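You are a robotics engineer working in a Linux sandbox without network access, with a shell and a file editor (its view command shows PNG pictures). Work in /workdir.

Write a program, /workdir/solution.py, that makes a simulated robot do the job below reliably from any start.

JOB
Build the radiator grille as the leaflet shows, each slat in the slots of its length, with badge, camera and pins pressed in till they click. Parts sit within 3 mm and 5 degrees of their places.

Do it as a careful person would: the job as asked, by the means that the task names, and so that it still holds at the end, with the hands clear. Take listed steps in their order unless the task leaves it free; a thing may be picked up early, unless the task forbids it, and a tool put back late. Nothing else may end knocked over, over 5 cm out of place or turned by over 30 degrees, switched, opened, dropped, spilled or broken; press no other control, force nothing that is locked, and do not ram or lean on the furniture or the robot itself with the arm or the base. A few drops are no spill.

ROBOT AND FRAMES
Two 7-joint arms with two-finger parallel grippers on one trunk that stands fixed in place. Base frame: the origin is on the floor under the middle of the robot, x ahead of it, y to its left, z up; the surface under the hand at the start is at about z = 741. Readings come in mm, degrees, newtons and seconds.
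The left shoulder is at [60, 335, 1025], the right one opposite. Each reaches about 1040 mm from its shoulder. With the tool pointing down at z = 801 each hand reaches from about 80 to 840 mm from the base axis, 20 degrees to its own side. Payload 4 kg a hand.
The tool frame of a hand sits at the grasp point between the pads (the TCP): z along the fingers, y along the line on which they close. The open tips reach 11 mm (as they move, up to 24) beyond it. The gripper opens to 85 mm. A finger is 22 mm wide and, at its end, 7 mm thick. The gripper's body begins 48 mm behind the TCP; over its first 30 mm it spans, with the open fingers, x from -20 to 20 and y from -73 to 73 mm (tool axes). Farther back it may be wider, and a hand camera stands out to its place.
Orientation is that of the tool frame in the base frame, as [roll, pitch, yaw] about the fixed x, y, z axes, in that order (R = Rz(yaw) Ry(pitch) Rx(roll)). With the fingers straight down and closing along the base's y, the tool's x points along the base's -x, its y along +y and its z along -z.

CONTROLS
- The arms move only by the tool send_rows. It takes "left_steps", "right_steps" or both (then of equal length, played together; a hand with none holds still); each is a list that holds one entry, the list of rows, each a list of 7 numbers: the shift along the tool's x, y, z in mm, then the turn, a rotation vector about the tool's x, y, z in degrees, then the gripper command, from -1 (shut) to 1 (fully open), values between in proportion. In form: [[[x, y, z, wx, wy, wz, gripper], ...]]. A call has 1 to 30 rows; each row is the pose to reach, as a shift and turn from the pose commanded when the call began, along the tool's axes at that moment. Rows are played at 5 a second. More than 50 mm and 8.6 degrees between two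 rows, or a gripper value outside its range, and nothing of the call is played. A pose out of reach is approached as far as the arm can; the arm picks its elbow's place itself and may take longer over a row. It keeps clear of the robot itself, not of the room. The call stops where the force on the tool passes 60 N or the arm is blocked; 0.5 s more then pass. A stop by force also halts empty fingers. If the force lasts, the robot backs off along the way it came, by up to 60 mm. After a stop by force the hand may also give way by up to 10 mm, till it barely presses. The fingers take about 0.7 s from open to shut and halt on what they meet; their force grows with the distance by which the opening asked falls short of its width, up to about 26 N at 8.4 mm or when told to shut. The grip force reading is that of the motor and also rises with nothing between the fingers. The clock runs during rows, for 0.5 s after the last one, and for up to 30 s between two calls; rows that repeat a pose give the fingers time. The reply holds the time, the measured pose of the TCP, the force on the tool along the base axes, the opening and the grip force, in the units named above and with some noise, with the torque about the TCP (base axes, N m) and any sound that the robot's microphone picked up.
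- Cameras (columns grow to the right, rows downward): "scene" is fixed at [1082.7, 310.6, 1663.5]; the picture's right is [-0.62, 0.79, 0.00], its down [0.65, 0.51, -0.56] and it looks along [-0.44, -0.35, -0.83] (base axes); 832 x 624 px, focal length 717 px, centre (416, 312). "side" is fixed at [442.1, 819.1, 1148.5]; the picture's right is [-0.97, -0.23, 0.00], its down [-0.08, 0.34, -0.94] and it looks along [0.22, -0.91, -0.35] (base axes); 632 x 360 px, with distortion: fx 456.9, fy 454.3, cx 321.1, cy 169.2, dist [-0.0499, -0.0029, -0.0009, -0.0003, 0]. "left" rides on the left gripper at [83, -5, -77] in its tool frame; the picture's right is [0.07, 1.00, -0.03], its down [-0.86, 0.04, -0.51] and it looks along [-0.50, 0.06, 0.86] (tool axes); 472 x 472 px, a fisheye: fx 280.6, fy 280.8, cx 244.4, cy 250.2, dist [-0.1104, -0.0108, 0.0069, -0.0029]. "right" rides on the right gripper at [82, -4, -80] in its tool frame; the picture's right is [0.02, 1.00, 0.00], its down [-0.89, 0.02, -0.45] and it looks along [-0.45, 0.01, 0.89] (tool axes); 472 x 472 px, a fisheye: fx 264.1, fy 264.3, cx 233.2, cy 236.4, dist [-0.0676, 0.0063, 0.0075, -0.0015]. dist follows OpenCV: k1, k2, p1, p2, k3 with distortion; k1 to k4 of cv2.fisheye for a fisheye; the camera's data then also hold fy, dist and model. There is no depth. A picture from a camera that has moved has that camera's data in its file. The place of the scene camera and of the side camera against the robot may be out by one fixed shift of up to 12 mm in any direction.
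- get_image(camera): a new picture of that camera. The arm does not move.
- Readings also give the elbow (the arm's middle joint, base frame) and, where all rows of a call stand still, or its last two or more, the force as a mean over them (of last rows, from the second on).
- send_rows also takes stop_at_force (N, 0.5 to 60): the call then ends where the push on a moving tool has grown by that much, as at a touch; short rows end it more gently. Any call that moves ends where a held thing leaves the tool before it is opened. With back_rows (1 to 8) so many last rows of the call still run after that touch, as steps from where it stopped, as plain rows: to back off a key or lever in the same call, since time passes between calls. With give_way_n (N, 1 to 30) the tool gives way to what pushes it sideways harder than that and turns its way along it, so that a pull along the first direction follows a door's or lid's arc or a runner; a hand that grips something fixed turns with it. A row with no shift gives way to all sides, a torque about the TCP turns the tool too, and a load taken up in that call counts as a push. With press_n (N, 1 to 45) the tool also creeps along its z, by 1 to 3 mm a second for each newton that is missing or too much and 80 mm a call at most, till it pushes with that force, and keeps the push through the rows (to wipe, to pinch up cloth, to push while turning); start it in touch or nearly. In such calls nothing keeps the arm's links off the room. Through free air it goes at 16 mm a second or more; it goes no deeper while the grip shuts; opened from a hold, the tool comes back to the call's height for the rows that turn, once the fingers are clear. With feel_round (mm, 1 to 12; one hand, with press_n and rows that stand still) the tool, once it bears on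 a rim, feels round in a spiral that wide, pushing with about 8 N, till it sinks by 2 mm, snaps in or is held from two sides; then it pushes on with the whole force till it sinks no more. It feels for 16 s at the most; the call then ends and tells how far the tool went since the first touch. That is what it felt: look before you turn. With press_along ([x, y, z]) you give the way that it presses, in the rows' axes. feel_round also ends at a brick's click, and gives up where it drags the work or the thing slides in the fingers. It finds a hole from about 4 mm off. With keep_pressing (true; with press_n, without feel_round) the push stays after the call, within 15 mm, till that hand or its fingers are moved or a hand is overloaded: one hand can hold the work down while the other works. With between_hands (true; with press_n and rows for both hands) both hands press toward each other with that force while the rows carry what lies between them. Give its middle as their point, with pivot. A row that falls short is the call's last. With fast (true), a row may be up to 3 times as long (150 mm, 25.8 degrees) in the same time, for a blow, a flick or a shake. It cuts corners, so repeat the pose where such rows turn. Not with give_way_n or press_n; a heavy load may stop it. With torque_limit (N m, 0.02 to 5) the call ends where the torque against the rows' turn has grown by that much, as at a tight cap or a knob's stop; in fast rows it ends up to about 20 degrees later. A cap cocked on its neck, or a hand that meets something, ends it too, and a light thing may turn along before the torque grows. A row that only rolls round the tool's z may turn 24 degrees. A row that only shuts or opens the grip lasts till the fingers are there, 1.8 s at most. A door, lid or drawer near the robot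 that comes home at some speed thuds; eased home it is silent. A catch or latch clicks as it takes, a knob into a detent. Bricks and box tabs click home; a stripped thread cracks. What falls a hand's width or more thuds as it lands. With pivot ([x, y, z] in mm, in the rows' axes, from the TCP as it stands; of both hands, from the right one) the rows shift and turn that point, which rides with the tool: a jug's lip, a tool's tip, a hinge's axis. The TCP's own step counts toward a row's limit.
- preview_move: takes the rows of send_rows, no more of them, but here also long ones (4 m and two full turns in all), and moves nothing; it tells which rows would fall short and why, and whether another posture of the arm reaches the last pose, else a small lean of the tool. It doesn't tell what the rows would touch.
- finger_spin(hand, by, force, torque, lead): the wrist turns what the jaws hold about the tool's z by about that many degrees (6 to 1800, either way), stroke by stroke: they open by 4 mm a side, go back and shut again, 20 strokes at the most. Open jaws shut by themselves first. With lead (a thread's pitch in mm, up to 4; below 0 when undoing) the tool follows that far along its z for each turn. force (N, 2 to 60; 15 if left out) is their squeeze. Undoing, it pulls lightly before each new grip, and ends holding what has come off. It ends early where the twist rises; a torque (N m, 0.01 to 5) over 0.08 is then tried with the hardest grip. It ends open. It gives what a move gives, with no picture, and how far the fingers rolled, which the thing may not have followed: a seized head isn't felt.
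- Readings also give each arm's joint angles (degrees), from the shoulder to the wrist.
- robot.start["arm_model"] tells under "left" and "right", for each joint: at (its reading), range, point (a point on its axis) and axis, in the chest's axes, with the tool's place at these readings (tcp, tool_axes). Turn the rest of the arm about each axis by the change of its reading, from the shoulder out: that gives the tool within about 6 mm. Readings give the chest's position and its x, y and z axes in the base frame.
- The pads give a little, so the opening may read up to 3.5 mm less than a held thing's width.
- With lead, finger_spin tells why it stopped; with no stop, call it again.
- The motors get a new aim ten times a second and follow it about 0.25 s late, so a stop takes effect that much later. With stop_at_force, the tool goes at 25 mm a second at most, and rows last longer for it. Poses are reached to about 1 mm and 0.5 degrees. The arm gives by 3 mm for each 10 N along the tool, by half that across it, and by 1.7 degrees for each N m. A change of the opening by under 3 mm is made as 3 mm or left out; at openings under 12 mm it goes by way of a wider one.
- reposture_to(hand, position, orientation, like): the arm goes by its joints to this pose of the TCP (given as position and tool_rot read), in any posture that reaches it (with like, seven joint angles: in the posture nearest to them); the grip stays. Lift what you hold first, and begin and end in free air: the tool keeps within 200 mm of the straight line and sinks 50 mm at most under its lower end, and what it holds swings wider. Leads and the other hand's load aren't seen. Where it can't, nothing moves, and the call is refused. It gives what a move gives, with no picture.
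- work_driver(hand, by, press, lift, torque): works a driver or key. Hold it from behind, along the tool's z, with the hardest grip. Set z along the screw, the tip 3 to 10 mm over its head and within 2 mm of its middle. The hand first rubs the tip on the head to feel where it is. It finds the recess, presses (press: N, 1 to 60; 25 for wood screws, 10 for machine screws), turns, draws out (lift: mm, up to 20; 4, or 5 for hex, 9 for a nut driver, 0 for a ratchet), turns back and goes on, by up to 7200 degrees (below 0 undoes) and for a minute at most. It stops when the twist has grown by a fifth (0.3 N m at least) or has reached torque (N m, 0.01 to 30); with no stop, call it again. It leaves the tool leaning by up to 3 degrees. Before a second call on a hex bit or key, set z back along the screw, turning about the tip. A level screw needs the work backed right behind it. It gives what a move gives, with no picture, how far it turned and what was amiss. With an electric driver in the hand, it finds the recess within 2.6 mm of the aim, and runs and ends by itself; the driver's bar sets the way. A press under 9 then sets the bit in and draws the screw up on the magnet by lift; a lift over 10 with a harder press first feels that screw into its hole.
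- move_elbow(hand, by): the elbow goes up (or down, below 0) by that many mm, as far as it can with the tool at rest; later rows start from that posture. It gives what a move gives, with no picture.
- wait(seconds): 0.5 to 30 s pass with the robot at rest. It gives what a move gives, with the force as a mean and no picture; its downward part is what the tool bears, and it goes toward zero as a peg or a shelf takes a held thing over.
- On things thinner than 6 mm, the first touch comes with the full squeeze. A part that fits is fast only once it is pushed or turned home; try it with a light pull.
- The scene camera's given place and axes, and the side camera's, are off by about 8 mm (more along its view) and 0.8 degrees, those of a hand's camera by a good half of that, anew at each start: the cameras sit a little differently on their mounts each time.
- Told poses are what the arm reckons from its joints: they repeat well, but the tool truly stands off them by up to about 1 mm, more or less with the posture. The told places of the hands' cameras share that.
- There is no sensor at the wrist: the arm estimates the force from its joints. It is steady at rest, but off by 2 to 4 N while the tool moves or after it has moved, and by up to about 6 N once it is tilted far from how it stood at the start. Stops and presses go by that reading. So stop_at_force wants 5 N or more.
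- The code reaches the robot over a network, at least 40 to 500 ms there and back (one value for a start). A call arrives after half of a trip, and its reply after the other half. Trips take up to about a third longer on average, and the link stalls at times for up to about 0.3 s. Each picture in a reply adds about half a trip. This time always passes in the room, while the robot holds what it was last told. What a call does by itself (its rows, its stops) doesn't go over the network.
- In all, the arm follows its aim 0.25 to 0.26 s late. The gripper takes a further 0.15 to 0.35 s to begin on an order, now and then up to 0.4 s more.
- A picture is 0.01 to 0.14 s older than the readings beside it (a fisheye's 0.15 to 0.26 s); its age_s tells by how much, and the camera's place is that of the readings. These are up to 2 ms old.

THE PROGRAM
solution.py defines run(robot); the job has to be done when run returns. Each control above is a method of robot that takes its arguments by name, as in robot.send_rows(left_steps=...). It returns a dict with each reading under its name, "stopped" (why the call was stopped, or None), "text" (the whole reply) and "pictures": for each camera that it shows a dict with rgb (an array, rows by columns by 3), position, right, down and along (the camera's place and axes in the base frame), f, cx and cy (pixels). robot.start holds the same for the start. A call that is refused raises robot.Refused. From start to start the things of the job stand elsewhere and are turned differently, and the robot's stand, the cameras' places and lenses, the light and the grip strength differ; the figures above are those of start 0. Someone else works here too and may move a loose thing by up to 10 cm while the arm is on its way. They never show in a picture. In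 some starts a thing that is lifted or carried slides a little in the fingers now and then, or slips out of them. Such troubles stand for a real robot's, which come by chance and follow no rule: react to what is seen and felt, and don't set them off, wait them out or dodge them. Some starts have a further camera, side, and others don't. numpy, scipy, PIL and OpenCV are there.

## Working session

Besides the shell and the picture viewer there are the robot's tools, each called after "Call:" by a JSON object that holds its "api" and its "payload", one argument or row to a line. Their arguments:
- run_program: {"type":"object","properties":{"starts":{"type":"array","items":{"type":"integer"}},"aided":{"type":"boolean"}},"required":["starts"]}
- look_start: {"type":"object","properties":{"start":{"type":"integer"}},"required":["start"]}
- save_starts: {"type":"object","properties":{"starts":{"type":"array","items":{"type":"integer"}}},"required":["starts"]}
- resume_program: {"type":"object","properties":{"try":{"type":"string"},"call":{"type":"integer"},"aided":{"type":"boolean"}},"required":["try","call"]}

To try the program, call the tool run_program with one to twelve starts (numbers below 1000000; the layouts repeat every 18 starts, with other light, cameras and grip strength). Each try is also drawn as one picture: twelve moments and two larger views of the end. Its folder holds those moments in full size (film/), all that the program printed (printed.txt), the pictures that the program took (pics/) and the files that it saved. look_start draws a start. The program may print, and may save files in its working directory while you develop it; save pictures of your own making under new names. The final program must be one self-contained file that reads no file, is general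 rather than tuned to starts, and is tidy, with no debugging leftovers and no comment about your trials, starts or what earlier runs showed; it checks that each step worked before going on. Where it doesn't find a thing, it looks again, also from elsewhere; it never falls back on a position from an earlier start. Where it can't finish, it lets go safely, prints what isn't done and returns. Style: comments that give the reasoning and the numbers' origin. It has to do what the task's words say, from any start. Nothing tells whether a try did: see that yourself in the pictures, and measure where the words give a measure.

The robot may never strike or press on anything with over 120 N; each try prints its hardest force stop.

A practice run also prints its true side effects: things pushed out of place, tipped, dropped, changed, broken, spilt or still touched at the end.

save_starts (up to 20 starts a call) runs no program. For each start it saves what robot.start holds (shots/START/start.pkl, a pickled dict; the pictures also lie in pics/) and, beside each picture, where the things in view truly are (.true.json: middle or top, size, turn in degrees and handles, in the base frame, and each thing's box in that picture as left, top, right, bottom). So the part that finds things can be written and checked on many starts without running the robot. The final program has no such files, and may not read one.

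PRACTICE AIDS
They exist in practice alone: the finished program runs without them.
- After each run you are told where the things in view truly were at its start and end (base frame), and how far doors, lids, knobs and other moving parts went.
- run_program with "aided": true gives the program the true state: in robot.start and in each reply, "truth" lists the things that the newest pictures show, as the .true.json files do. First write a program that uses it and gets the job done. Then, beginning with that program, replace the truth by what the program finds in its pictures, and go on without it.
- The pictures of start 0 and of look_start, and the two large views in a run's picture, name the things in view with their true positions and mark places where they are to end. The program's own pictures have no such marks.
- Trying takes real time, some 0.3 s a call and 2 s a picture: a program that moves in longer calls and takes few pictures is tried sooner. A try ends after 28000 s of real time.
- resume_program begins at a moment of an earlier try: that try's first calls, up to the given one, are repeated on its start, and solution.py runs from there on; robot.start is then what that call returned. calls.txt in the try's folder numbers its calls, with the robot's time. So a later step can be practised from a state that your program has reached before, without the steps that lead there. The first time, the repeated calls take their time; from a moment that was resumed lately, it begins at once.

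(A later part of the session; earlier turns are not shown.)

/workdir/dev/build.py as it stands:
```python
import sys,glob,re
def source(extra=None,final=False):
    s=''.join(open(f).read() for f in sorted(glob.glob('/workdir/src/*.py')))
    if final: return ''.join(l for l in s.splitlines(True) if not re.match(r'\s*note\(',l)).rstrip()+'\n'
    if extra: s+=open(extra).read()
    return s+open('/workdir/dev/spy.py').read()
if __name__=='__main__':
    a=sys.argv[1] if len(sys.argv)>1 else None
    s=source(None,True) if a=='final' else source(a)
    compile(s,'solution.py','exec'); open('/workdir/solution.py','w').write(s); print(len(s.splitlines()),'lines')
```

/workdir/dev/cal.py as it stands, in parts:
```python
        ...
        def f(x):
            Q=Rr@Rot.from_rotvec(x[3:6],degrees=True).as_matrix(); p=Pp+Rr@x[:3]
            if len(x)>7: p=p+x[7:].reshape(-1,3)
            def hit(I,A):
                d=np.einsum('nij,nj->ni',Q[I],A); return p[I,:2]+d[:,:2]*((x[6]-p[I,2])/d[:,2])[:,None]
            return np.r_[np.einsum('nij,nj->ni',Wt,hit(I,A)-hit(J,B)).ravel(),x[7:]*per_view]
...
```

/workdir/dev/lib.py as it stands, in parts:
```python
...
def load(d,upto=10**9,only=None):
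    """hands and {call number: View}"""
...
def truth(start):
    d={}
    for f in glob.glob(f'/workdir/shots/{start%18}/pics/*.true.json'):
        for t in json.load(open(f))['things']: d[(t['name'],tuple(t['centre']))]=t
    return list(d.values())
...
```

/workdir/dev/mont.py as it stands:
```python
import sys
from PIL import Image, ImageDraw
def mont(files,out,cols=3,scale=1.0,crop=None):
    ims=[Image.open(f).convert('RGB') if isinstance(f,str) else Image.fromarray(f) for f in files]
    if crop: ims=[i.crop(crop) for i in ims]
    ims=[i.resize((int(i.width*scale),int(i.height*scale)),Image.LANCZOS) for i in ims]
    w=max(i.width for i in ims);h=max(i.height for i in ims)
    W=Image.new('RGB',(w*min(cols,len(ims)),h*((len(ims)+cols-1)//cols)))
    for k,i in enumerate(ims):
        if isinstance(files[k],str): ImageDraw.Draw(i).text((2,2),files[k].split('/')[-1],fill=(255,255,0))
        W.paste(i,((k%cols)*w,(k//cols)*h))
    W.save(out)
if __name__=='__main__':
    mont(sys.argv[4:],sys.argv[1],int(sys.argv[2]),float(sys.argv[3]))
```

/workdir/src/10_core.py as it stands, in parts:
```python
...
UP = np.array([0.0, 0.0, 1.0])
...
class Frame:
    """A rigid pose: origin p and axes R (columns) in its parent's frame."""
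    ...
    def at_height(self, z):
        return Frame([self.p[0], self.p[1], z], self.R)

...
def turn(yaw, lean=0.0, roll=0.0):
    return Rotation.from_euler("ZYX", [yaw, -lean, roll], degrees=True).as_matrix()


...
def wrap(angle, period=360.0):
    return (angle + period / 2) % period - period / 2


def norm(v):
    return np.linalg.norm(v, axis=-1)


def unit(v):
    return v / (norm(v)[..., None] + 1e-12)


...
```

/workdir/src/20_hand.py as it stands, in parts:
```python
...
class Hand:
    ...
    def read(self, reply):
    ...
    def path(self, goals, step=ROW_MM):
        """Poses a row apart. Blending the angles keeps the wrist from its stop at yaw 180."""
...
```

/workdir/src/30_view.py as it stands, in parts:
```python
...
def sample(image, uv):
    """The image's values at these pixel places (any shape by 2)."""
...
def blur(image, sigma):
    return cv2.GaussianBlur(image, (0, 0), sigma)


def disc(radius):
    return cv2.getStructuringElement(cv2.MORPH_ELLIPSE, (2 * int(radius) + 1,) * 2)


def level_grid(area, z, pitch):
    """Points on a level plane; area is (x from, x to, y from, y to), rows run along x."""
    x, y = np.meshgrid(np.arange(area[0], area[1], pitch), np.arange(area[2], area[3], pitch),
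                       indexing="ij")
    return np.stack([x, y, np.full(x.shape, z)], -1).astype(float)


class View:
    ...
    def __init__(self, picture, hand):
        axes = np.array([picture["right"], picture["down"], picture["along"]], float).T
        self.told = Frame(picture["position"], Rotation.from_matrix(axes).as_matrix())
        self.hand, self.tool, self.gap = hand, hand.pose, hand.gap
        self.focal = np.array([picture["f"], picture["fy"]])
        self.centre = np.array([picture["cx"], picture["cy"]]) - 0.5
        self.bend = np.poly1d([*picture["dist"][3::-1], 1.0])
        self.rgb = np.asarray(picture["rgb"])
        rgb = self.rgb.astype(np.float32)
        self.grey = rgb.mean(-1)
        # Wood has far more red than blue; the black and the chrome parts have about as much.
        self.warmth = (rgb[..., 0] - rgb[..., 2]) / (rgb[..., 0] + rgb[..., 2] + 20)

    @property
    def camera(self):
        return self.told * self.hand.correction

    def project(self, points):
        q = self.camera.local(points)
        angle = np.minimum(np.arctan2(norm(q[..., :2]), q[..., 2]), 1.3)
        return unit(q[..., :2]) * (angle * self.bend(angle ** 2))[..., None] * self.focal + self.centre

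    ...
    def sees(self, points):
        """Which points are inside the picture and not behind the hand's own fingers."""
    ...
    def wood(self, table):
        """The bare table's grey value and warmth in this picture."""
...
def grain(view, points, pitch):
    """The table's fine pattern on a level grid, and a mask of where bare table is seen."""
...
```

View /workdir/v/m.png

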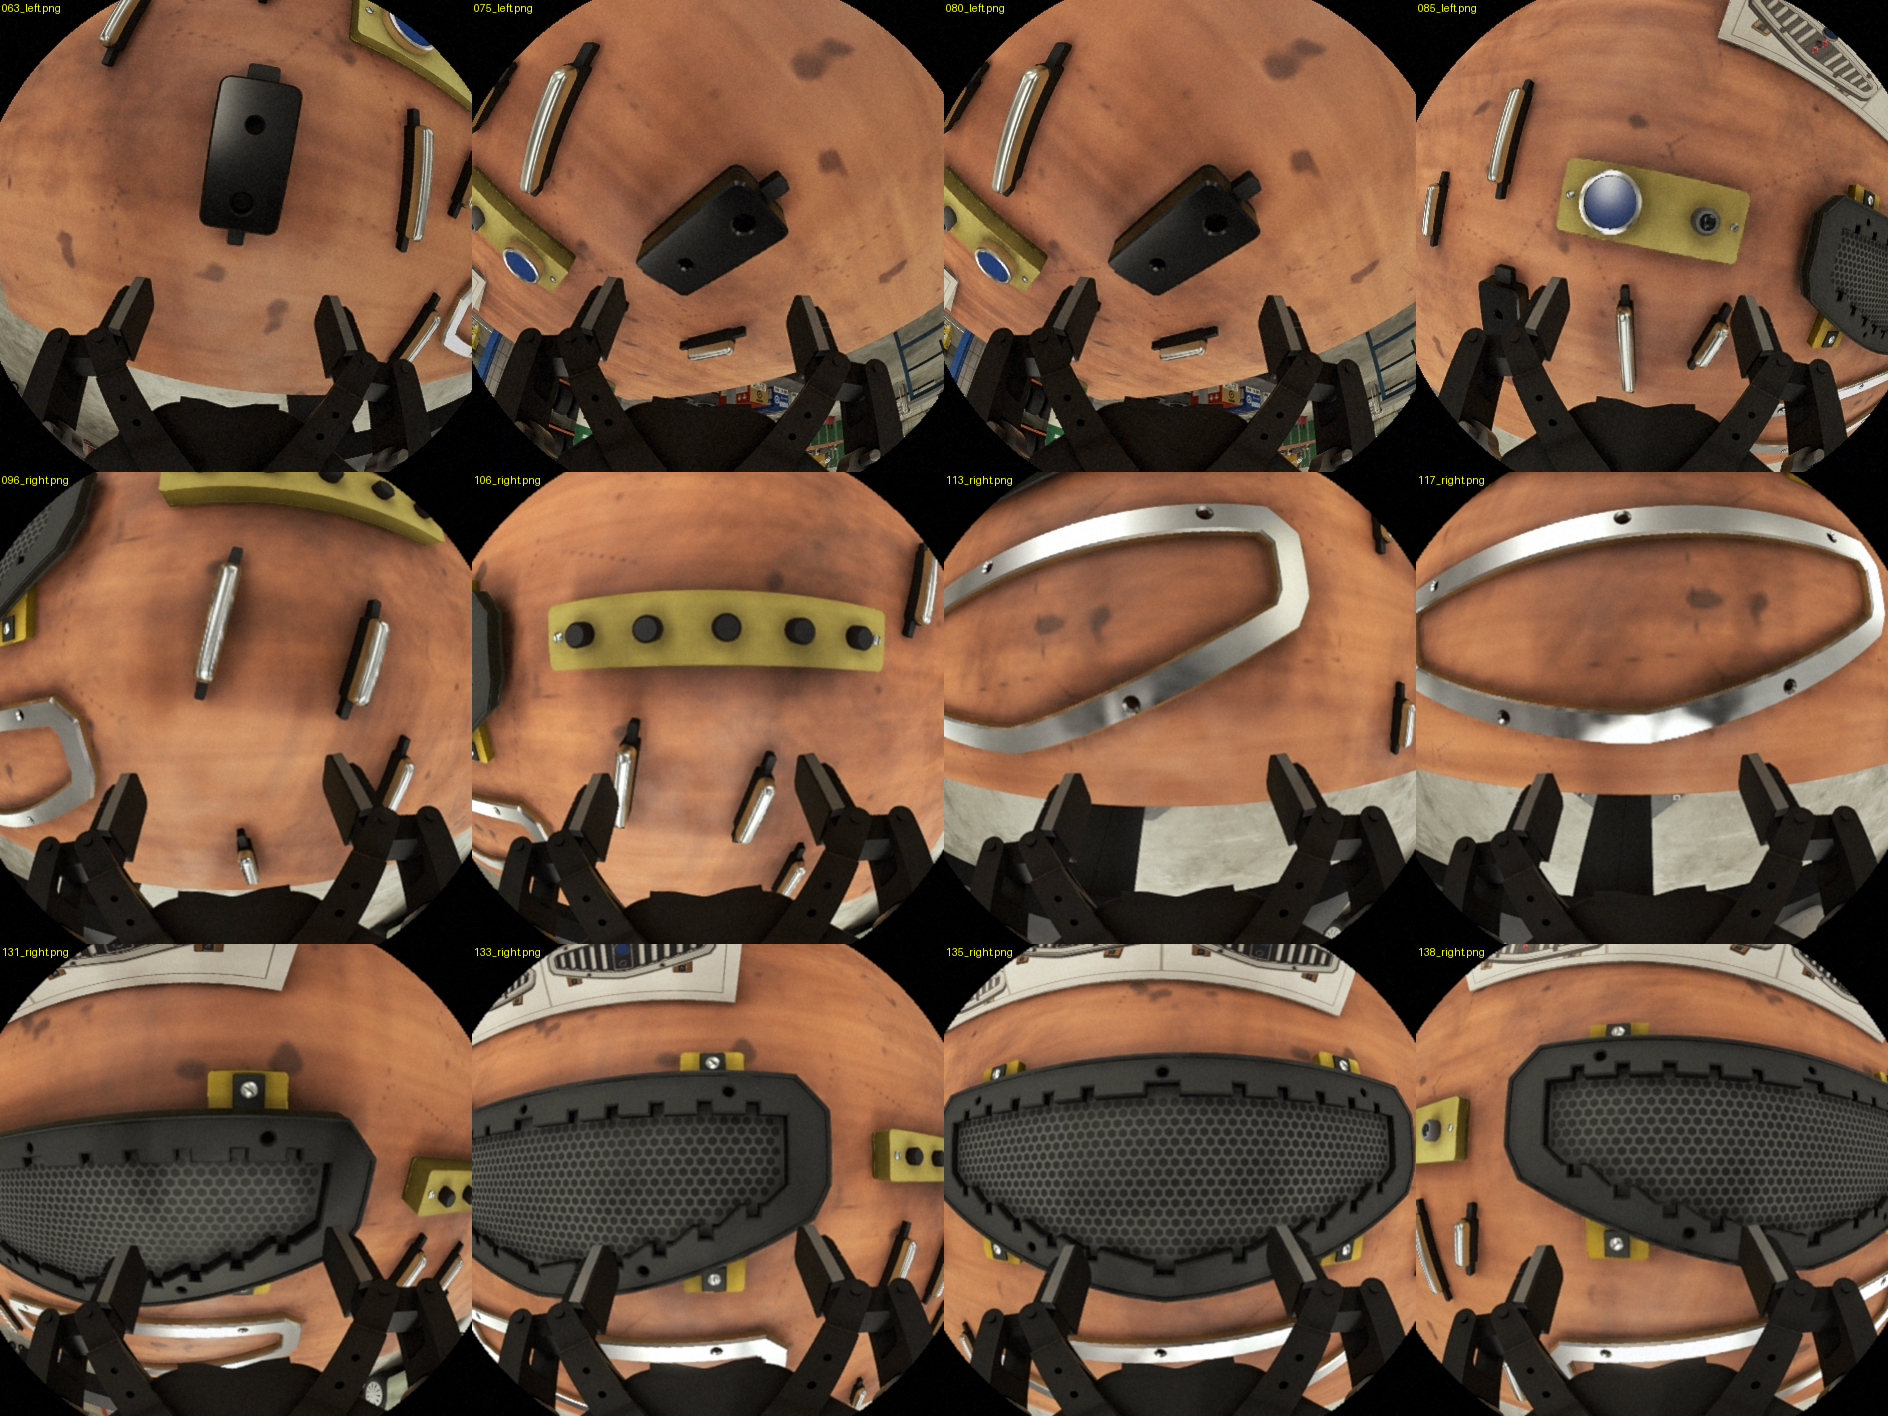

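```bash
cd /workdir
cat dev/gv.py | head -40; cat dev/g4.py | head -40; python - <<'E'
from PIL import Image
import glob
fs=sorted(glob.glob('/workdir/runs/005_start90/pics/*.png'))[-32:]
print([f[-14:] for f in fs])
E
```

```text
from cal import *
import pickle
from mont import mont
np.set_printoptions(suppress=True,linewidth=150)
D=pickle.load(open('/workdir/dev/cams1.pkl','rb'))
def get(h,tag): return [c for c in D[h][0] if c.tag==tag]
def plane(c,org,U,V,box,res=.15,gamma=.6,ticks=5):
    """u to the right, v up"""
    us=np.arange(box[0],box[1],res); vs=np.arange(box[3],box[2],-res)
    P=np.array(org,float)+us[None,:,None]*np.array(U,float)+vs[:,None,None]*np.array(V,float)
    im=sample(c.rgb,c.project(P),cv2.INTER_CUBIC)
    im=(255*(im/255.)**gamma).astype(np.uint8)
    for v in range(int(np.ceil(box[2]/ticks))*ticks,int(box[3])+1,ticks):
        r=int(round((box[3]-v)/res))
        if v%(2*ticks)==0: cv2.putText(im,str(v),(0,r+4),0,.35,(0,0,255))
        for u in range(int(np.ceil(box[0]/ticks))*ticks,int(box[1])+1,ticks):
            k=int(round((u-box[0])/res)); cv2.circle(im,(k,r),1,(0,255,255),-1)
            if u%(2*ticks)==0: cv2.putText(im,str(u),(k-10,10),0,.35,(0,0,255))
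    return im
from cal import *
import pickle
np.set_printoptions(suppress=True,linewidth=150)
out={}
for s,h,box in((54,'right',(380,1000,-850,150)),(90,'left',(380,1000,-150,600))):
    st,D=load(f'../runs/005_start{s}/log.pkl')
    L,mount=D[h]
    F=[l for l in L if l[0] in('shut','half')]
    L=[l for l in L if l[0] not in('shut','half')]
    print(calibrate([c for t,c,r in L if t=='cal'],mount,box,verbose=False).round(2))
    x=calibrate([c for t,c,r in L],mount,box,per_view=1.5,verbose=False); print(x[:7].round(2),x[7:].std())
    cams=[]
    for i,(t,c,r) in enumerate(L):
        d=corrected(c,x); d.p=d.p+x[7+3*i:10+3*i]; d.clear=clear_mask(c,mount); d.tag=t; cams.append(d)
    for t,c,r in F+[L[0]]:
        d=copy.copy(c); d.p,d.R=mount; d=corrected(d,x); d.tag='finger'; cams.append(d); print(r[h+'_finger_gap'])
    out[h]=(cams,x[6])
pickle.dump(out,open('cams1.pkl','wb'))
['s/063_left.png', 's/065_left.png', 's/068_left.png', 's/071_left.png', 's/073_left.png', 's/075_left.png', 's/078_left.png', 's/080_left.png', 's/083_left.png', 's/085_left.png', 's/087_left.png', 's/090_left.png', 's/092_left.png', '/096_right.png', '/098_right.png', '/101_right.png', '/103_right.png', '/106_right.png', '/108_right.png', '/110_right.png', '/113_right.png', '/115_right.png', '/117_right.png', '/119_right.png', '/122_right.png', '/124_right.png', '/126_right.png', '/129_right.png', '/131_right.png', '/133_right.png', '/135_right.png', '/138_right.png']
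```

```bash
cd /workdir && python - <<'E'
import sys,glob
sys.path.insert(0,'dev')
from mont import mont
fs=sorted(glob.glob('/workdir/runs/005_start90/pics/*.png'))[-32:]
mont([fs[i] for i in (14,15,16,18,19,12)],'v/m.png',3,2.0,crop=(86,90,386,330))
E
```

```text
(no output)
```

View /workdir/v/m.png

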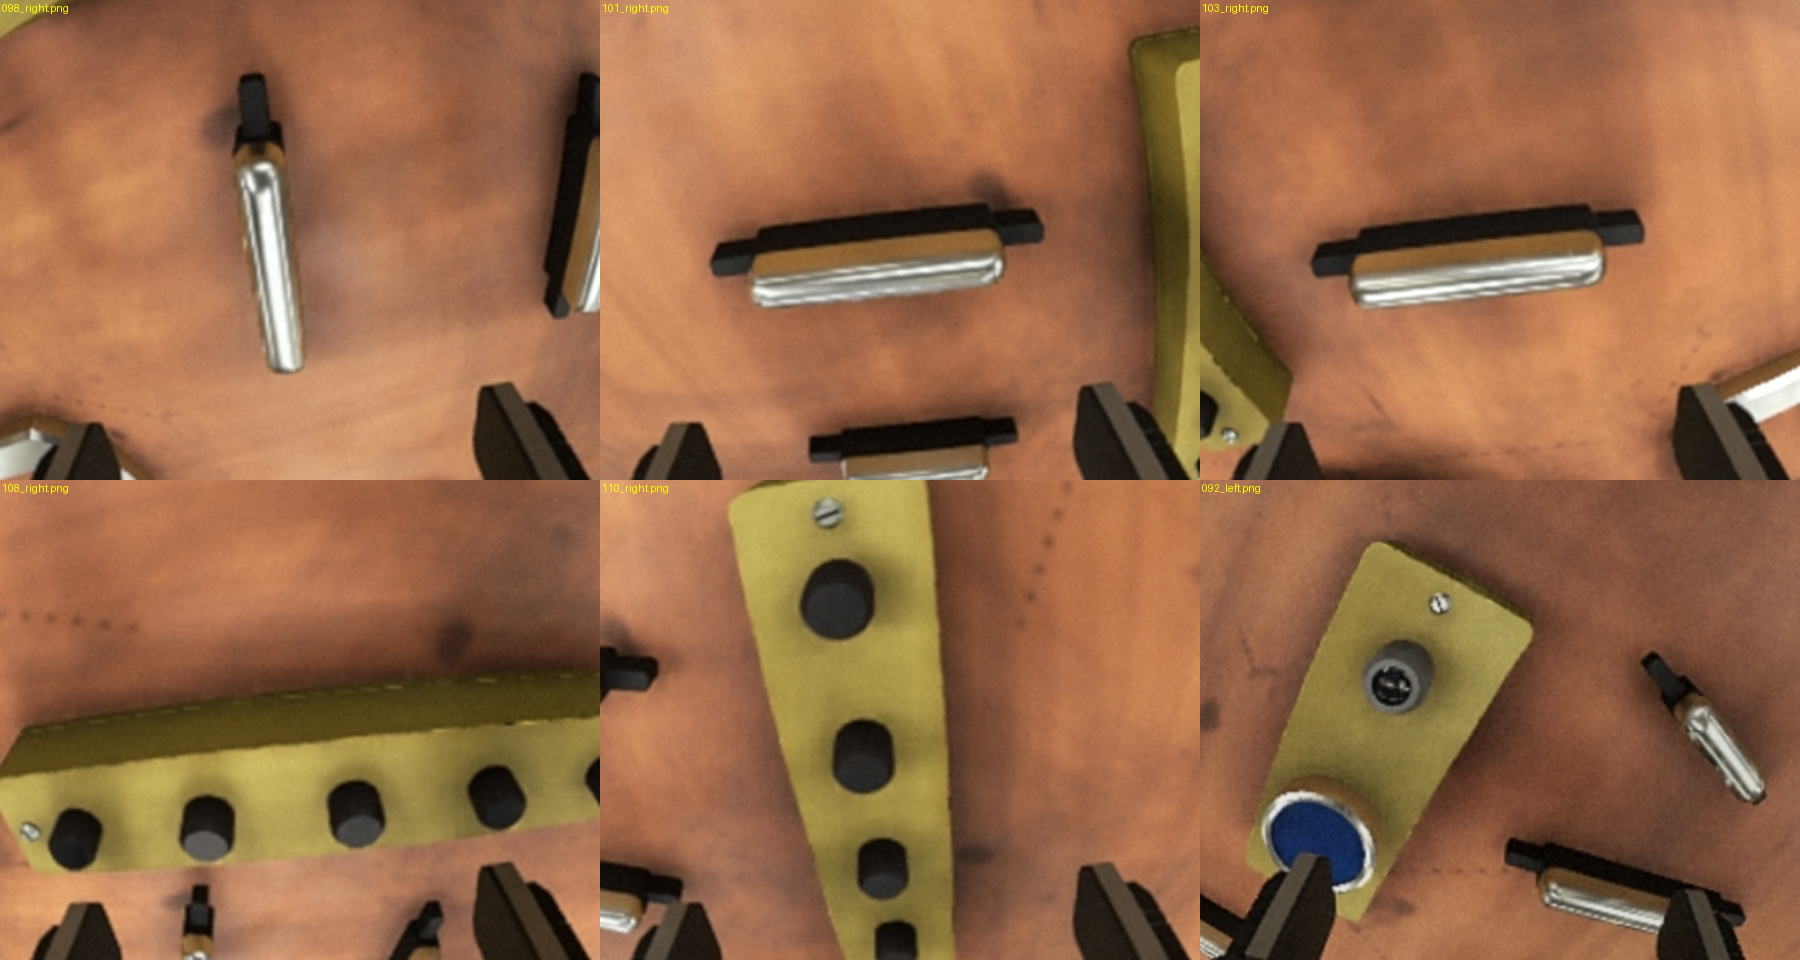

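```bash
cd /workdir && cat > src/40_shapes.py <<'E'
# ----------------------------------------------------------------------------------------------
# Shapes, and fitting their edges to pictures
# ----------------------------------------------------------------------------------------------

# How an edge shows: a black body's outline, a top face over a darker wall, a shiny face's border.
OUTLINE, CREASE, SHINE = range(3)


def mirrored(half):
    """A closed anticlockwise outline from its left half, given from far to near."""
    return np.array([*half, *[(x, -y) for x, y in half[::-1] if y]], float)


def box(near, far, half_width):
    return mirrored([(far, half_width), (near, half_width)])


def circle(radius, x=0.0, y=0.0):
    angles = np.radians(np.arange(0, 360, 15))
    return radius * np.stack([np.cos(angles), np.sin(angles)], -1) + [x, y]


def lifted(outline, z):
    return np.column_stack([outline, np.full(len(outline), z)]).astype(float)


def rim(outline, z, face=UP, spacing=2.0):
    """Samples of a level edge: place, direction, the level face's normal, the wall's normal."""
    samples, corners = [], lifted(outline, z)
    for a, b in zip(corners, np.roll(corners, -1, 0)):
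        count, along = max(1, round(norm(b - a) / spacing)), unit(b - a)
        samples += [(a + (b - a) * (k + 1) / (count + 1), along, face, np.cross(along, UP))
                    for k in range(count)]
    return np.array(samples)


class Prism:
    """A convex outline drawn up between two heights."""

    def __init__(self, outline, low, high):
        self.outline, self.low, self.high = outline, low, high
        corners = lifted(outline, 0)
        self.walls = np.cross(unit(np.roll(corners, -1, 0) - corners), UP)
        self.normals = np.vstack([self.walls, UP, -UP])
        self.offsets = np.array([*(self.walls * corners).sum(1), high, -low])

    def edges(self):
        upright = [((*corner, z), UP, self.walls[i - 1], self.walls[i])
                   for i, corner in enumerate(self.outline)
                   for z in np.arange(self.low + 1, self.high - 0.5, 1.5)]
        return np.vstack([rim(self.outline, self.high), rim(self.outline, self.low, -UP), upright])

    def entry(self, eye, points):
        """Where the sight lines enter it, as a share of the way to the points; inf if they miss."""
        slope = (points - eye) @ self.normals.T
        share = (self.offsets - self.normals @ eye) / np.where(np.abs(slope) < 1e-9, 1e-9, slope)
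        enter = np.where(slope < 0, share, 0).max(-1)
        return np.where(enter < np.where(slope < 0, np.inf, share).min(-1), enter, np.inf)


class Shape:
    """A part at scale 1: its bodies, and the edges that show in pictures."""

    def __init__(self, black=(), other=(), outline=(), crease=(), shine=()):
        self.bodies = [*black, *other]
        groups = [(OUTLINE, e) for e in [*(body.edges() for body in black), *outline]]
        groups += [(CREASE, e) for e in crease] + [(SHINE, e) for e in shine]
        self.edges = np.vstack([edges for _, edges in groups])
        self.kinds = np.concatenate([np.full(len(edges), kind) for kind, edges in groups])

    def entry(self, eye, points):
        return np.min([np.full(len(points), np.inf), *(b.entry(eye, points) for b in self.bodies)], 0)

    def showing(self, eye):
        """The edges seen from this eye: place, direction, the way across from light to dark, kind."""
        place, along, first, second = self.edges.transpose(1, 0, 2)
        sight = unit(eye - place)
        a, b = (first * sight).sum(1), (second * sight).sum(1)
        across = unit(np.cross(along, sight))
        outward = np.where((self.kinds == OUTLINE)[:, None], first + second, second)
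        across *= np.sign((across * outward).sum(1))[:, None]
        shown = np.choose(self.kinds, [a * b < 0, (a > 0.3) & (b > 0.08), a > 0.3])
        free = shown & (self.kinds == OUTLINE)
        shown[free] = np.isinf(self.entry(eye, place[free] + across[free]))
        across[self.kinds == OUTLINE] *= -1
        return place[shown], along[shown], across[shown], self.kinds[shown]


def find_edges(view, shape, pose, scale, reach, hiders):
    """Looks up to reach mm across each edge for its step in brightness."""
    eye = view.camera.p
    local, along, across, kinds = shape.showing(pose.local(eye) / scale)
    place, along, across = pose(local * scale), along @ pose.R.T, across @ pose.R.T
    seen = view.sees(place)
    for other, frame in hiders:
        for aside in (-1.5, 1.5):
            points = frame.local(place[seen] + aside * across[seen]) / scale
            seen[seen] = other.entry(frame.local(eye) / scale, points) > 1
    local, place, along, across, kinds = (a[seen] for a in (local, place, along, across, kinds))
    if not len(place):
        return np.zeros((0, 11))
    pixel = norm(place - eye) / view.focal[0]
    count = math.ceil(2 * reach / np.median(pixel)) + 1
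    steps = np.arange(-count - 3, count + 4) / 2
    uv = view.project(place)
    du, dv = (view.project(place + way * pixel[:, None]) - uv for way in (across, along))
    uv = uv[:, None, None] + du[:, None, None] * steps[:, None, None] + dv[:, None, None] * [[-1], [0], [1]]
    profile = np.where((kinds == SHINE)[:, None], sample(view.sheen, uv).mean(-1),
                       sample(view.grey, uv).mean(-1))
    fall = profile[:, :-6] + profile[:, 1:-5] + profile[:, 2:-4] - profile[:, 4:-2] - profile[:, 5:-1] - profile[:, 6:]
    fall = blur(fall[:, None, :].reshape(-1, fall.shape[1]).T.copy(), 0.01).T / 3
    rows = np.arange(len(fall))
    best = (fall * (1 - 0.5 * np.linspace(-1, 1, fall.shape[1]) ** 2))[:, 1:-1].argmax(1) + 1
    for _ in range(2):
        best = np.clip(best + np.argmax([fall[rows, best + k] for k in (-1, 0, 1)], 0) - 1, 1, 2 * count - 1)
    before, peak, after = (fall[rows, best + k] for k in (-1, 0, 1))
    offset = (best - count + np.clip((after - before) / (2 * (2 * peak - before - after) + 1e-6), -1, 1)) / 2
    # A step counts fully once the dark side is a quarter darker and the step stands out of the grain.
    clear = np.clip(peak / (0.25 * np.abs(profile[rows, best]) + 3), 0, 1) ** 2 * (peak >= np.maximum(before, after))
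    return np.column_stack([local, place + across * (offset * pixel)[:, None], across, pixel, clear])


class Fit:
    """A shape's pose (and scale) that lays its edges on those in the pictures.

    doubt tells how far the guess may be off: x, y, z in mm and turns about them in degrees, in
    the guess's own axes, then the scale in percent. hiders are (shape, pose) pairs in the way.
    """

    def __init__(self, views, shape, guess, scale, doubt, reaches=(4, 2, 1), hiders=()):
        doubt = np.maximum(np.pad(np.array(doubt, float), (0, 7 - len(doubt))), 1e-3)
        doubt[3:] *= [*[math.radians(1)] * 3, 0.01]
        self.pose, self.scale, x = guess, scale, np.zeros(7)
        for reach in reaches:
            found = np.vstack([find_edges(v, shape, self.pose, self.scale, reach, hiders) for v in views])
            local, seen, across = found[:, :3], guess.local(found[:, 3:6]), found[:, 6:9] @ guess.R
            pixel, clear = found[:, 9], found[:, 10]
            for tolerance in np.geomspace(reach, reach / 4, 8):
                arm = Rotation.from_rotvec(x[3:6]).apply(local * scale * (1 + x[6]))
                miss = ((arm + x[:3] - seen) * across).sum(1)
                slopes = np.column_stack([across, np.cross(arm, across), (arm * across).sum(1)])
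                weight = clear / pixel ** 2 / (1 + (miss / np.maximum(tolerance, pixel / 2)) ** 2) / 2
                matrix = slopes.T @ (slopes * weight[:, None]) + np.diag(doubt ** -2)
                x -= np.linalg.solve(matrix, slopes.T @ (weight * miss) + x / doubt ** 2)
            self.pose = guess * Frame(x[:3], Rotation.from_rotvec(x[3:6]).as_matrix())
            self.scale = scale * (1 + x[6])
        self.found, self.miss = found, miss
        self.agrees = clear * (np.abs(miss) < np.maximum(0.7, 1.2 * pixel))
        self.score = self.agrees.sum() / (len(found) + 2)
        self.error = np.sqrt(np.diag(np.linalg.inv(matrix)))


E
cat > src/45_parts.py <<'E'
# ----------------------------------------------------------------------------------------------
# The grille, in mm at scale 1, as measured in close pictures. All parts share one scale.
# ----------------------------------------------------------------------------------------------

# Base coordinates: x away from the robot, origin on the base's top, midway along the line on
# which the far slots end.
BASE_TOP = 24.0
SLAT_LENGTHS = {"longest slat": 95.0, "long slat": 89.0, "medium slat": 81.0, "short slat": 71.0,
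                "shortest slat": 60.0}
SLOT_PLAY = 1.3
SLOTS = [(40.0 + 25 * i, length + SLOT_PLAY) for i, length in enumerate(SLAT_LENGTHS.values())]
PIN_HOLES = [(4.5, 0.0), (4.5, 128.0), (4.5, -128.0), (-91.5, 80.7), (-91.5, -80.7)]
BASE_OUTLINE = mirrored([(16, 165), (-3, 184.6), (-44, 184.6), (-62.5, 175), (-89.7, 120), (-105.2, 80),
                         (-115.3, 40), (-120.5, 0)])


def base_shape():
    far, near = [(0, 9.5), (-6.5, 9.5)], [(-97.2, 5.5), (-103.7, 5.5)]
    for y, length in SLOTS:
        far += [(-6.5, y - 4), (0, y - 4), (0, y + 4), (-6.5, y + 4)]
        near = [(6.5 - length + y / 70, y + 4), (-length, y + 4), (-length, y - 4), (6.5 - length - y / 70, y - 4)] + near
    opening = mirrored(far + [(-6.5, 159.5), (-45, 159.5)] + near)
    return Shape(outline=[rim(BASE_OUTLINE, 2.5, spacing=5)],
                 crease=[rim(opening[::-1], 0), *(rim(circle(3.5, *hole)[::-2], 0) for hole in PIN_HOLES)])


def slat_shape(length):
    end = length / 2
    return Shape(black=[Prism(box(-end, end, 2.7), 2, 9), Prism(box(12 - end, end - 12, 4), 0, 11)],
                 other=[Prism(box(12 - end, end - 12, 5), 11, 22)])


BASE = base_shape()
BAR_BODY = mirrored([(39.5, 15), (38, 19), (34, 20.5), (-33, 20.5), (-37, 19), (-38.5, 15)])
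BAR = Shape(black=[Prism(BAR_BODY, 0, 18.5), Prism(box(0, 51, 8.2), 2, 9), Prism(box(-51, 0, 4.3), 2, 9)])
SURROUND_OUTER = mirrored([(63.7, 163), (48, 179.3), (10, 179.3), (-5.5, 171.5), (-12, 160), (-31, 120),
                           (-46.7, 80), (-57, 40), (-62.3, 0)])
SURROUND_INNER = mirrored([(48, 157), (41, 163.7), (14, 163.7), (6, 160), (-14.5, 120), (-31, 80), (-41, 40), (-46, 0)])
SURROUND_X = -53.2
SURROUND = Shape(shine=[rim(SURROUND_OUTER, 11, spacing=4), rim(SURROUND_INNER[::-1], 11, spacing=4),
                        *(rim(circle(3.5, x - SURROUND_X, y)[::-1], 11) for x, y in PIN_HOLES)])


E
cat > src/50_chart.py <<'E'
# ----------------------------------------------------------------------------------------------
# The table from above
# ----------------------------------------------------------------------------------------------

class Blob:
    """A patch of a chart: its middle, the yaw of its long axis, and its sizes."""

    def __init__(self, points, pitch):
        self.points, self.area = points, len(points) * pitch ** 2
        along = np.linalg.eigh(np.cov(points.T))[1][:, 1]
        self.yaw = wrap(math.degrees(math.atan2(along[1], along[0])), 180)
        axes = turn(self.yaw)[:2, :2]
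        low, high = (points @ axes).min(0), (points @ axes).max(0)
        self.middle = axes @ (low + high) / 2
        self.length, self.width = high - low + pitch


class Chart:
    """Pictures merged into maps from straight above; each spot comes from the steepest views."""

    def __init__(self, views, table, area, pitch, height):
        self.pitch, self.points = pitch, level_grid(area, table + height, pitch)
        total = np.zeros((4, *self.points.shape[:2]), np.float32)
        for view in views:
            weight = np.clip(unit(view.camera.p - self.points)[..., 2] - 0.68, 0, 1) ** 3
            near = weight > 0
            near[near] = view.sees(self.points[near])
            uv, (level, warm) = view.project(self.points[near]), view.wood(table)
            grey = sample(blur(view.grey, 0.7), uv) / level
            neutral = np.clip((0.7 - sample(blur(view.warmth, 0.7), uv) / warm) / 0.35, 0, 1)
            total[:, near] += weight[near] * np.array([np.ones(len(uv)), neutral, grey, neutral])
        self.seen = total[0] > 1e-6
        self.neutral, self.grey = total[1:3] / np.maximum(total[0], 1e-12)

    def mask(self, outline, margin=0.0):
        """The cells inside an outline that is widened (or narrowed) by the margin."""
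        cells = (np.asarray(outline)[:, :2] - self.points[0, 0, :2]) / self.pitch
        mask = cv2.fillPoly(np.zeros(self.seen.shape, np.uint8), [np.int32(cells[:, ::-1] * 16)], 1, shift=4)
        return (cv2.dilate if margin > 0 else cv2.erode)(mask, disc(abs(margin) / self.pitch)) > 0

    def blobs(self, mask, join, thinnest=0.0):
        """Connected patches, with gaps up to join bridged and thinner spurs cut off."""
        mask = cv2.morphologyEx(mask.astype(np.uint8), cv2.MORPH_CLOSE, disc(join / 2 / self.pitch))
        mask = cv2.morphologyEx(mask, cv2.MORPH_OPEN, disc(thinnest / 2 / self.pitch))
        count, labels, stats, _ = cv2.connectedComponentsWithStats(mask)
        return [Blob(self.points[labels == i][:, :2], self.pitch) for i in range(1, count)
                if stats[i, cv2.CC_STAT_AREA] * self.pitch ** 2 > 50]


def find_base(chart, views, table):
    """The base is the big dark patch on which its outline and slots fit best."""
    fits = []
    for blob in chart.blobs((chart.neutral > 0.5) & (chart.grey < 0.9), 8, 60):
        scale = blob.length / np.ptp(BASE_OUTLINE[:, 1])
        if 0.8 < scale < 1.35:
            axes = turn(wrap(blob.yaw + 90, 180))
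            middle = (BASE_OUTLINE[:, 0].min() + BASE_OUTLINE[:, 0].max()) / 2
            guess = Frame([*blob.middle, table] + axes @ [-middle, 0, BASE_TOP] * scale, axes)
            fits.append(Fit(views, BASE, guess, scale, (5, 5, 1, 0, 0, 3, 3), (8, 5, 3, 2, 1.5)))
    return max(fits, key=lambda fit: fit.score, default=None)


def find_surround(chart, views, table, scale):
    """Slides and turns the ring over the chart: not wood on it, wood to both sides of it."""
    edges = np.vstack([rim(SURROUND_OUTER, 0), rim(SURROUND_INNER[::-1], 0)])
    half, best = int(205 * scale / chart.pitch), (0, None)
    for yaw in range(-180, 180, 2):
        kernel = np.zeros((2 * half + 1,) * 2, np.float32)
        for aside, sign in ((-4, 1), (7, -1)):
            cells = (edges[:, 0] + aside * edges[:, 3]) @ turn(yaw).T * scale / chart.pitch
            np.add.at(kernel, tuple(np.round(cells[:, :2].T).astype(int) + half), sign / len(edges))
        score = cv2.filter2D(chart.neutral, -1, kernel, borderType=cv2.BORDER_CONSTANT)
        if score.max() > best[0]:
            best = score.max(), Frame(chart.points.reshape(-1, 3)[score.argmax()], turn(yaw))
    if best[0] < 0.4:
        return None
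    return Fit(views, SURROUND, best[1].at_height(table), scale, (5, 5, 0, 0, 0, 3), (6, 3, 2))


E
python - <<'E'
import re
p='/workdir/src/30_view.py'; s=open(p).read()
s=s.replace("""        self.warmth = (rgb[..., 0] - rgb[..., 2]) / (rgb[..., 0] + rgb[..., 2] + 20)
""","""        self.warmth = (rgb[..., 0] - rgb[..., 2]) / (rgb[..., 0] + rgb[..., 2] + 20)
        self.sheen = rgb[..., 2] - 0.45 * rgb[..., 0]      # about zero for both wood and black
""")
open(p,'w').write(s)
E
cat >> dev/lib.py <<'E'
def overlay(view,fit_or_shape,pose=None,scale=None,zoom=3,pad=15,hiders=(),gamma=.7,crop=True):
    shape=fit_or_shape
    f=find_edges(view,shape,pose,scale,1.2,hiders)
    im=cv2.resize((255*(view.rgb/255.)**gamma).astype(np.uint8),None,fx=zoom,fy=zoom,interpolation=cv2.INTER_CUBIC)
    if not len(f): return im
    P=pose(f[:,:3]*scale); uv=(view.project(P)+.5)*zoom-.5; miss=((P-f[:,3:6])*f[:,6:9]).sum(1)
    for (u,v),m,c,px in zip(uv,miss,f[:,10],f[:,9]):
        cv2.circle(im,(int(round(u)),int(round(v))),1,(0,255,0) if c>.5 and abs(m)<max(.7,1.2*px) else (255,0,0),-1)
    if not crop: return im
    a=np.maximum(uv.min(0)-pad*zoom,0).astype(int); b=(uv.max(0)+pad*zoom).astype(int)
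    return np.ascontiguousarray(im[a[1]:b[1],a[0]:b[0]])
E
cat > dev/t_find.py <<'E'
from lib import *
ims=[]
for s in (1,2,4,5,8,9,13,14):
    H,V=pickle.load(open(f'/tmp/sv{s}.pkl','rb'))
    for v in V.values(): v.sheen=v.rgb[...,2]-np.float32(.45)*v.rgb[...,0]
    vs=[v for v in V.values() if v.gap>50]; table=np.mean([h.table for h in H.values()])
    t=time.time(); c=Chart(vs,table,(330,960,-760,640),2,20); t1=time.time()
    b=find_base(c,vs,table); t2=time.time()
    T=truth(s); sur=[t for t in T if 'surround' in t['name']][0]; pin=[t for t in T if 'pin' in t['name']][0]
    print(s,'base',b.pose.p,round(b.pose.yaw,2),pin['yaw']+90,'scale',round(b.scale,4),round(sur['size'][0]/363,4),'h',round((b.pose.p[2]-table)/b.scale,2),'score',round(b.score,2),round(t1-t,1),round(t2-t1,1))
    c=Chart(vs,table,(330,960,-760,640),3,11*b.scale); t=time.time()
    f=find_surround(c,vs,table,b.scale); print('   sur',f.pose.p,round(f.pose.yaw,1),sur['centre'],sur['yaw']+90,round(f.score,2),round(time.time()-t,1))
    c=Chart(vs,table,(330,960,-760,640),1.25,12*b.scale)
    m=(c.neutral>.4)&~c.mask(b.pose(lifted(BASE_OUTLINE,0)*b.scale),7)&~c.mask(f.pose(lifted(SURROUND_OUTER,0)*b.scale),5)
    out=[]
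    for bl in c.blobs(m,6):
        if bl.length>140: continue
        t=min(T,key=lambda t:norm(bl.middle-t['centre'][:2])); d=norm(bl.middle-t['centre'][:2])
        out.append(f"{t['name'][:8] if d<10 else '?'} {bl.length/b.scale:.0f}x{bl.width/b.scale:.0f}"+(f" d{d:.0f} y{wrap(bl.yaw-t['yaw']-90,180):.0f}" if d<10 else ''))
    print('   ',' | '.join(sorted(out)))
    pickle.dump((b.pose,b.scale,f.pose,table),open(f'/tmp/fit{s}.pkl','wb'))
    ims.append(np.ascontiguousarray(np.uint8(255*np.stack([c.neutral,m,np.clip(c.grey/2,0,1)],-1))[::-1,::-1]))
mont(ims,'/workdir/v/m.png',2,.7)
E
cd dev && python t_find.py
```

```text
1 base [745.95  14.99 771.35] 4.98 5.0 scale 1.0964 1.0854 h 21.96 score 0.84 0.6 0.1
   sur [526.2  -12.55 747.27] -4.8 [527.0, -11.0, 753.0] -5.0 0.63 0.7
    ? 113x12 | ? 11x10 | ? 11x10 | ? 11x10 | ? 12x10 | ? 12x9 | ? 14x11 | ? 14x7 | ? 15x12 | ? 64x33 | ? 81x19 | centre b 99x40 d1 y0 | front ca 21x17 d3 y-20 | long sla 86x11 d2 y-0 | long sla 87x15 d2 y-1 | longest  90x11 d2 y1 | longest  90x13 d2 y-0 | medium s 66x17 d8 y2 | medium s 77x12 d2 y-0 | push pin 11x10 d5 y85 | push pin 13x10 d9 y-87 | ring bad 49x34 d6 y-88 | short sl 71x14 d1 y0 | short sl 73x17 d1 y-1 | shortest 56x12 d1 y1 | shortest 57x10 d1 y0
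2 base [744.19 -58.1  772.02] 0.94 1.0 scale 1.0084 1.0 h 22.18 score 0.81 0.6 0.1
   sur [523.06 -40.29 749.65] -8.8 [524.0, -40.0, 755.0] -9.0 0.74 0.7
    ? 10x6 | ? 10x9 | ? 11x10 | ? 11x9 | ? 13x10 | ? 13x8 | ? 14x11 | ? 18x13 | ? 19x14 | ? 69x5 | ? 93x14 | centre b 99x42 d2 y-0 | front ca 17x16 d2 y47 | long sla 85x11 d1 y-0 | long sla 86x11 d2 y-0 | longest  93x11 d1 y0 | longest  94x17 d1 y0 | medium s 77x12 d2 y0 | medium s 82x12 d1 y0 | push pin 11x10 d3 y-55 | push pin 11x10 d3 y40 | ring bad 40x38 d2 y30 | short sl 56x13 d7 y-5 | short sl 67x12 d1 y0 | shortest 41x9 d6 y-2 | shortest 58x11 d3 y1
4 base [748.57 -91.41 772.45] -2.12 -2.0 scale 1.1581 1.1488 h 22.45 score 0.83 0.5 0.1
   sur [507.61 -80.92 746.45] 6.4 [508.0, -82.0, 752.0] 7.0 0.69 0.7
    ? 12x10 | ? 13x10 | ? 13x10 | ? 13x10 | ? 13x11 | ? 17x13 | ? 17x13 | ? 29x17 | centre b 100x42 d2 y-1 | long sla 87x13 d1 y0 | long sla 88x12 d1 y-0 | longest  92x15 d2 y1 | longest  93x18 d0 y0 | medium s 78x12 d3 y1 | medium s 80x14 d2 y-1 | push pin 12x10 d6 y46 | push pin 12x11 d4 y37 | ring bad 40x40 d1 y30 | short sl 70x12 d2 y1 | short sl 71x13 d1 y0 | shortest 58x11 d2 y0 | shortest 58x12 d2 y-1
5 base [744.54 -10.96 769.92] 2.75 3.0 scale 1.0073 1.0 h 22.43 score 0.89 0.6 0.1
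   sur [530.83 -20.54 747.33] -4.2 [531.0, -20.0, 752.0] -4.0 0.75 0.7
    ? 11x10 | ? 12x11 | ? 13x7 | ? 14x9 | ? 15x9 | ? 16x13 | ? 19x14 | ? 21x9 | ? 32x10 | ? 32x8 | ? 76x15 | centre b 100x42 d2 y-0 | front ca 18x17 d1 y-15 | long sla 60x13 d1 y-3 | long sla 84x11 d1 y-0 | longest  92x11 d1 y-0 | longest  92x13 d2 y-0 | medium s 74x11 d2 y0 | medium s 78x11 d1 y0 | push pin 12x11 d3 y29 | push pin 22x10 d10 y87 | ring bad 47x34 d6 y81 | short sl 67x13 d2 y0 | short sl 71x16 d1 y2 | shortest 55x12 d2 y-1 | shortest 55x14 d1 y-1
8 base [751.75  13.38 758.87] 4.41 4.0 scale 1.1146 1.1047 h 22.18 score 0.86 0.6 0.1
   sur [499.39 -33.92 734.15] 1.7 [501.0, -35.0, 740.0] 2.0 0.71 0.7
    ? 10x9 | ? 11x10 | ? 11x10 | ? 11x8 | ? 13x8 | ? 14x10 | ? 15x11 | ? 17x12 | ? 18x14 | ? 49x21 | ? 95x8 | centre b 99x40 d1 y0 | front ca 17x16 d3 y-48 | long sla 74x14 d8 y3 | long sla 86x12 d2 y0 | longest  82x18 d8 y2 | longest  95x12 d2 y1 | medium s 78x12 d2 y0 | medium s 81x16 d2 y1 | push pin 10x9 d5 y81 | push pin 13x9 d9 y-85 | ring bad 42x39 d8 y90 | short sl 67x13 d1 y1 | short sl 68x11 d2 y0 | shortest 57x11 d1 y1 | shortest 57x12 d1 y1
9 base [731.81 -10.73 762.95] 2.92 3.0 scale 1.0109 1.0028 h 22.44 score 0.87 0.6 0.1
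   sur [502.45   4.85 740.27] 18.4 [503.0, 5.0, 745.0] 19.0 0.69 0.7
    ? 13x13 | ? 14x13 | ? 22x13 | ? 24x12 | ? 28x10 | ? 33x14 | ? 34x11 | ? 37x17 | ? 58x26 | ? 85x9 | ? 87x10 | ? 9x7 | centre b 99x42 d2 y1 | front ca 21x19 d1 y3 | long sla 83x16 d2 y0 | long sla 85x12 d3 y-0 | longest  93x11 d1 y-1 | longest  95x18 d1 y0 | medium s 76x13 d2 y0 | medium s 81x13 d1 y-0 | push pin 12x12 d4 y-3 | ring bad 48x35 d7 y85 | short sl 67x11 d1 y0 | short sl 68x12 d1 y-0 | shortest 56x11 d1 y-0 | shortest 56x11 d1 y0
13 base [759.1  -24.12 756.58] 3.33 3.0 scale 1.0838 1.0744 h 22.33 score 0.87 0.6 0.1
   sur [510.18 -58.58 732.38] -9.4 [511.0, -59.0, 738.0] -9.0 0.73 0.7
    ? 10x8 | ? 10x9 | ? 10x9 | ? 11x7 | ? 12x6 | ? 12x8 | ? 13x9 | ? 16x13 | ? 16x13 | ? 9x7 | centre b 99x38 d0 y0 | front ca 17x16 d2 y27 | long sla 85x11 d2 y-0 | long sla 86x10 d1 y0 | longest  79x13 d7 y2 | longest  92x12 d1 y1 | medium s 78x12 d2 y1 | medium s 79x10 d1 y0 | push pin 9x8 d2 y42 | push pin 9x9 d6 y87 | ring bad 39x33 d3 y54 | short sl 54x11 d7 y-2 | short sl 69x11 d0 y-0 | shortest 28x12 d1 y6 | shortest 44x9 d7 y-3
14 base [757.09 -29.64 759.43] 1.2 1.0 scale 1.1589 1.1515 h 22.55 score 0.81 0.6 0.1
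   sur [516.8  -58.28 733.3 ] -9.4 [518.0, -59.0, 740.0] -9.0 0.75 0.7
    ? 11x10 | ? 11x7 | ? 11x9 | ? 11x9 | ? 12x10 | ? 14x13 | ? 16x14 | ? 17x14 | centre b 102x42 d1 y1 | front ca 18x17 d2 y28 | long sla 86x12 d2 y-1 | long sla 87x14 d2 y-0 | longest  83x12 d9 y1 | longest  93x11 d1 y0 | medium s 78x18 d1 y-1 | medium s 79x12 d2 y-1 | push pin 11x10 d3 y-1 | push pin 11x10 d5 y-72 | ring bad 40x40 d2 y34 | short sl 67x11 d3 y0 | short sl 69x12 d1 y-0 | shortest 58x11 d2 y-0 | shortest 59x18 d1 y-0
```

```bash
cd /workdir/dev && cat > t_avg.py <<'E'
from lib import *
acc=0;W=0
for s in (1,2,4,5,8,9,13,14):
    H,V=pickle.load(open(f'/tmp/sv{s}.pkl','rb')); pose,sc,sur,table=pickle.load(open(f'/tmp/fit{s}.pkl','rb'))
    for v in V.values():
        if v.gap<50: continue
        P=pose(level_grid((-140,50,-210,210),0,.25)[::-1,::-1]*sc)
        w=np.clip(unit(v.camera.p-P[::4,::4])[...,2]-.85,0,1)*v.sees(P[::4,::4])
        if w.max()==0: continue
        w=cv2.resize(w,P.shape[1::-1])
        im=cv2.remap(v.rgb,v.project(P).astype(np.float32),None,cv2.INTER_CUBIC).astype(float)
        acc=acc+im*w[...,None]; W=W+w
im=np.uint8(255*(acc/(W[...,None]+1e-9)/255)**.55)
for x in range(-140,50,10):
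    cv2.putText(im,str(x),(0,(50-x)*4+4),0,.35,(0,0,255))
    for y in range(-200,210,10):
        cv2.circle(im,((210-y)*4-1,(50-x)*4-1),1,(0,255,255),-1); cv2.putText(im,str(y),((210-y)*4-10,10),0,.35,(0,0,255))
Image.fromarray(im).save('/workdir/v/m.png')
E
python t_avg.py
```

```text
(no output)
```

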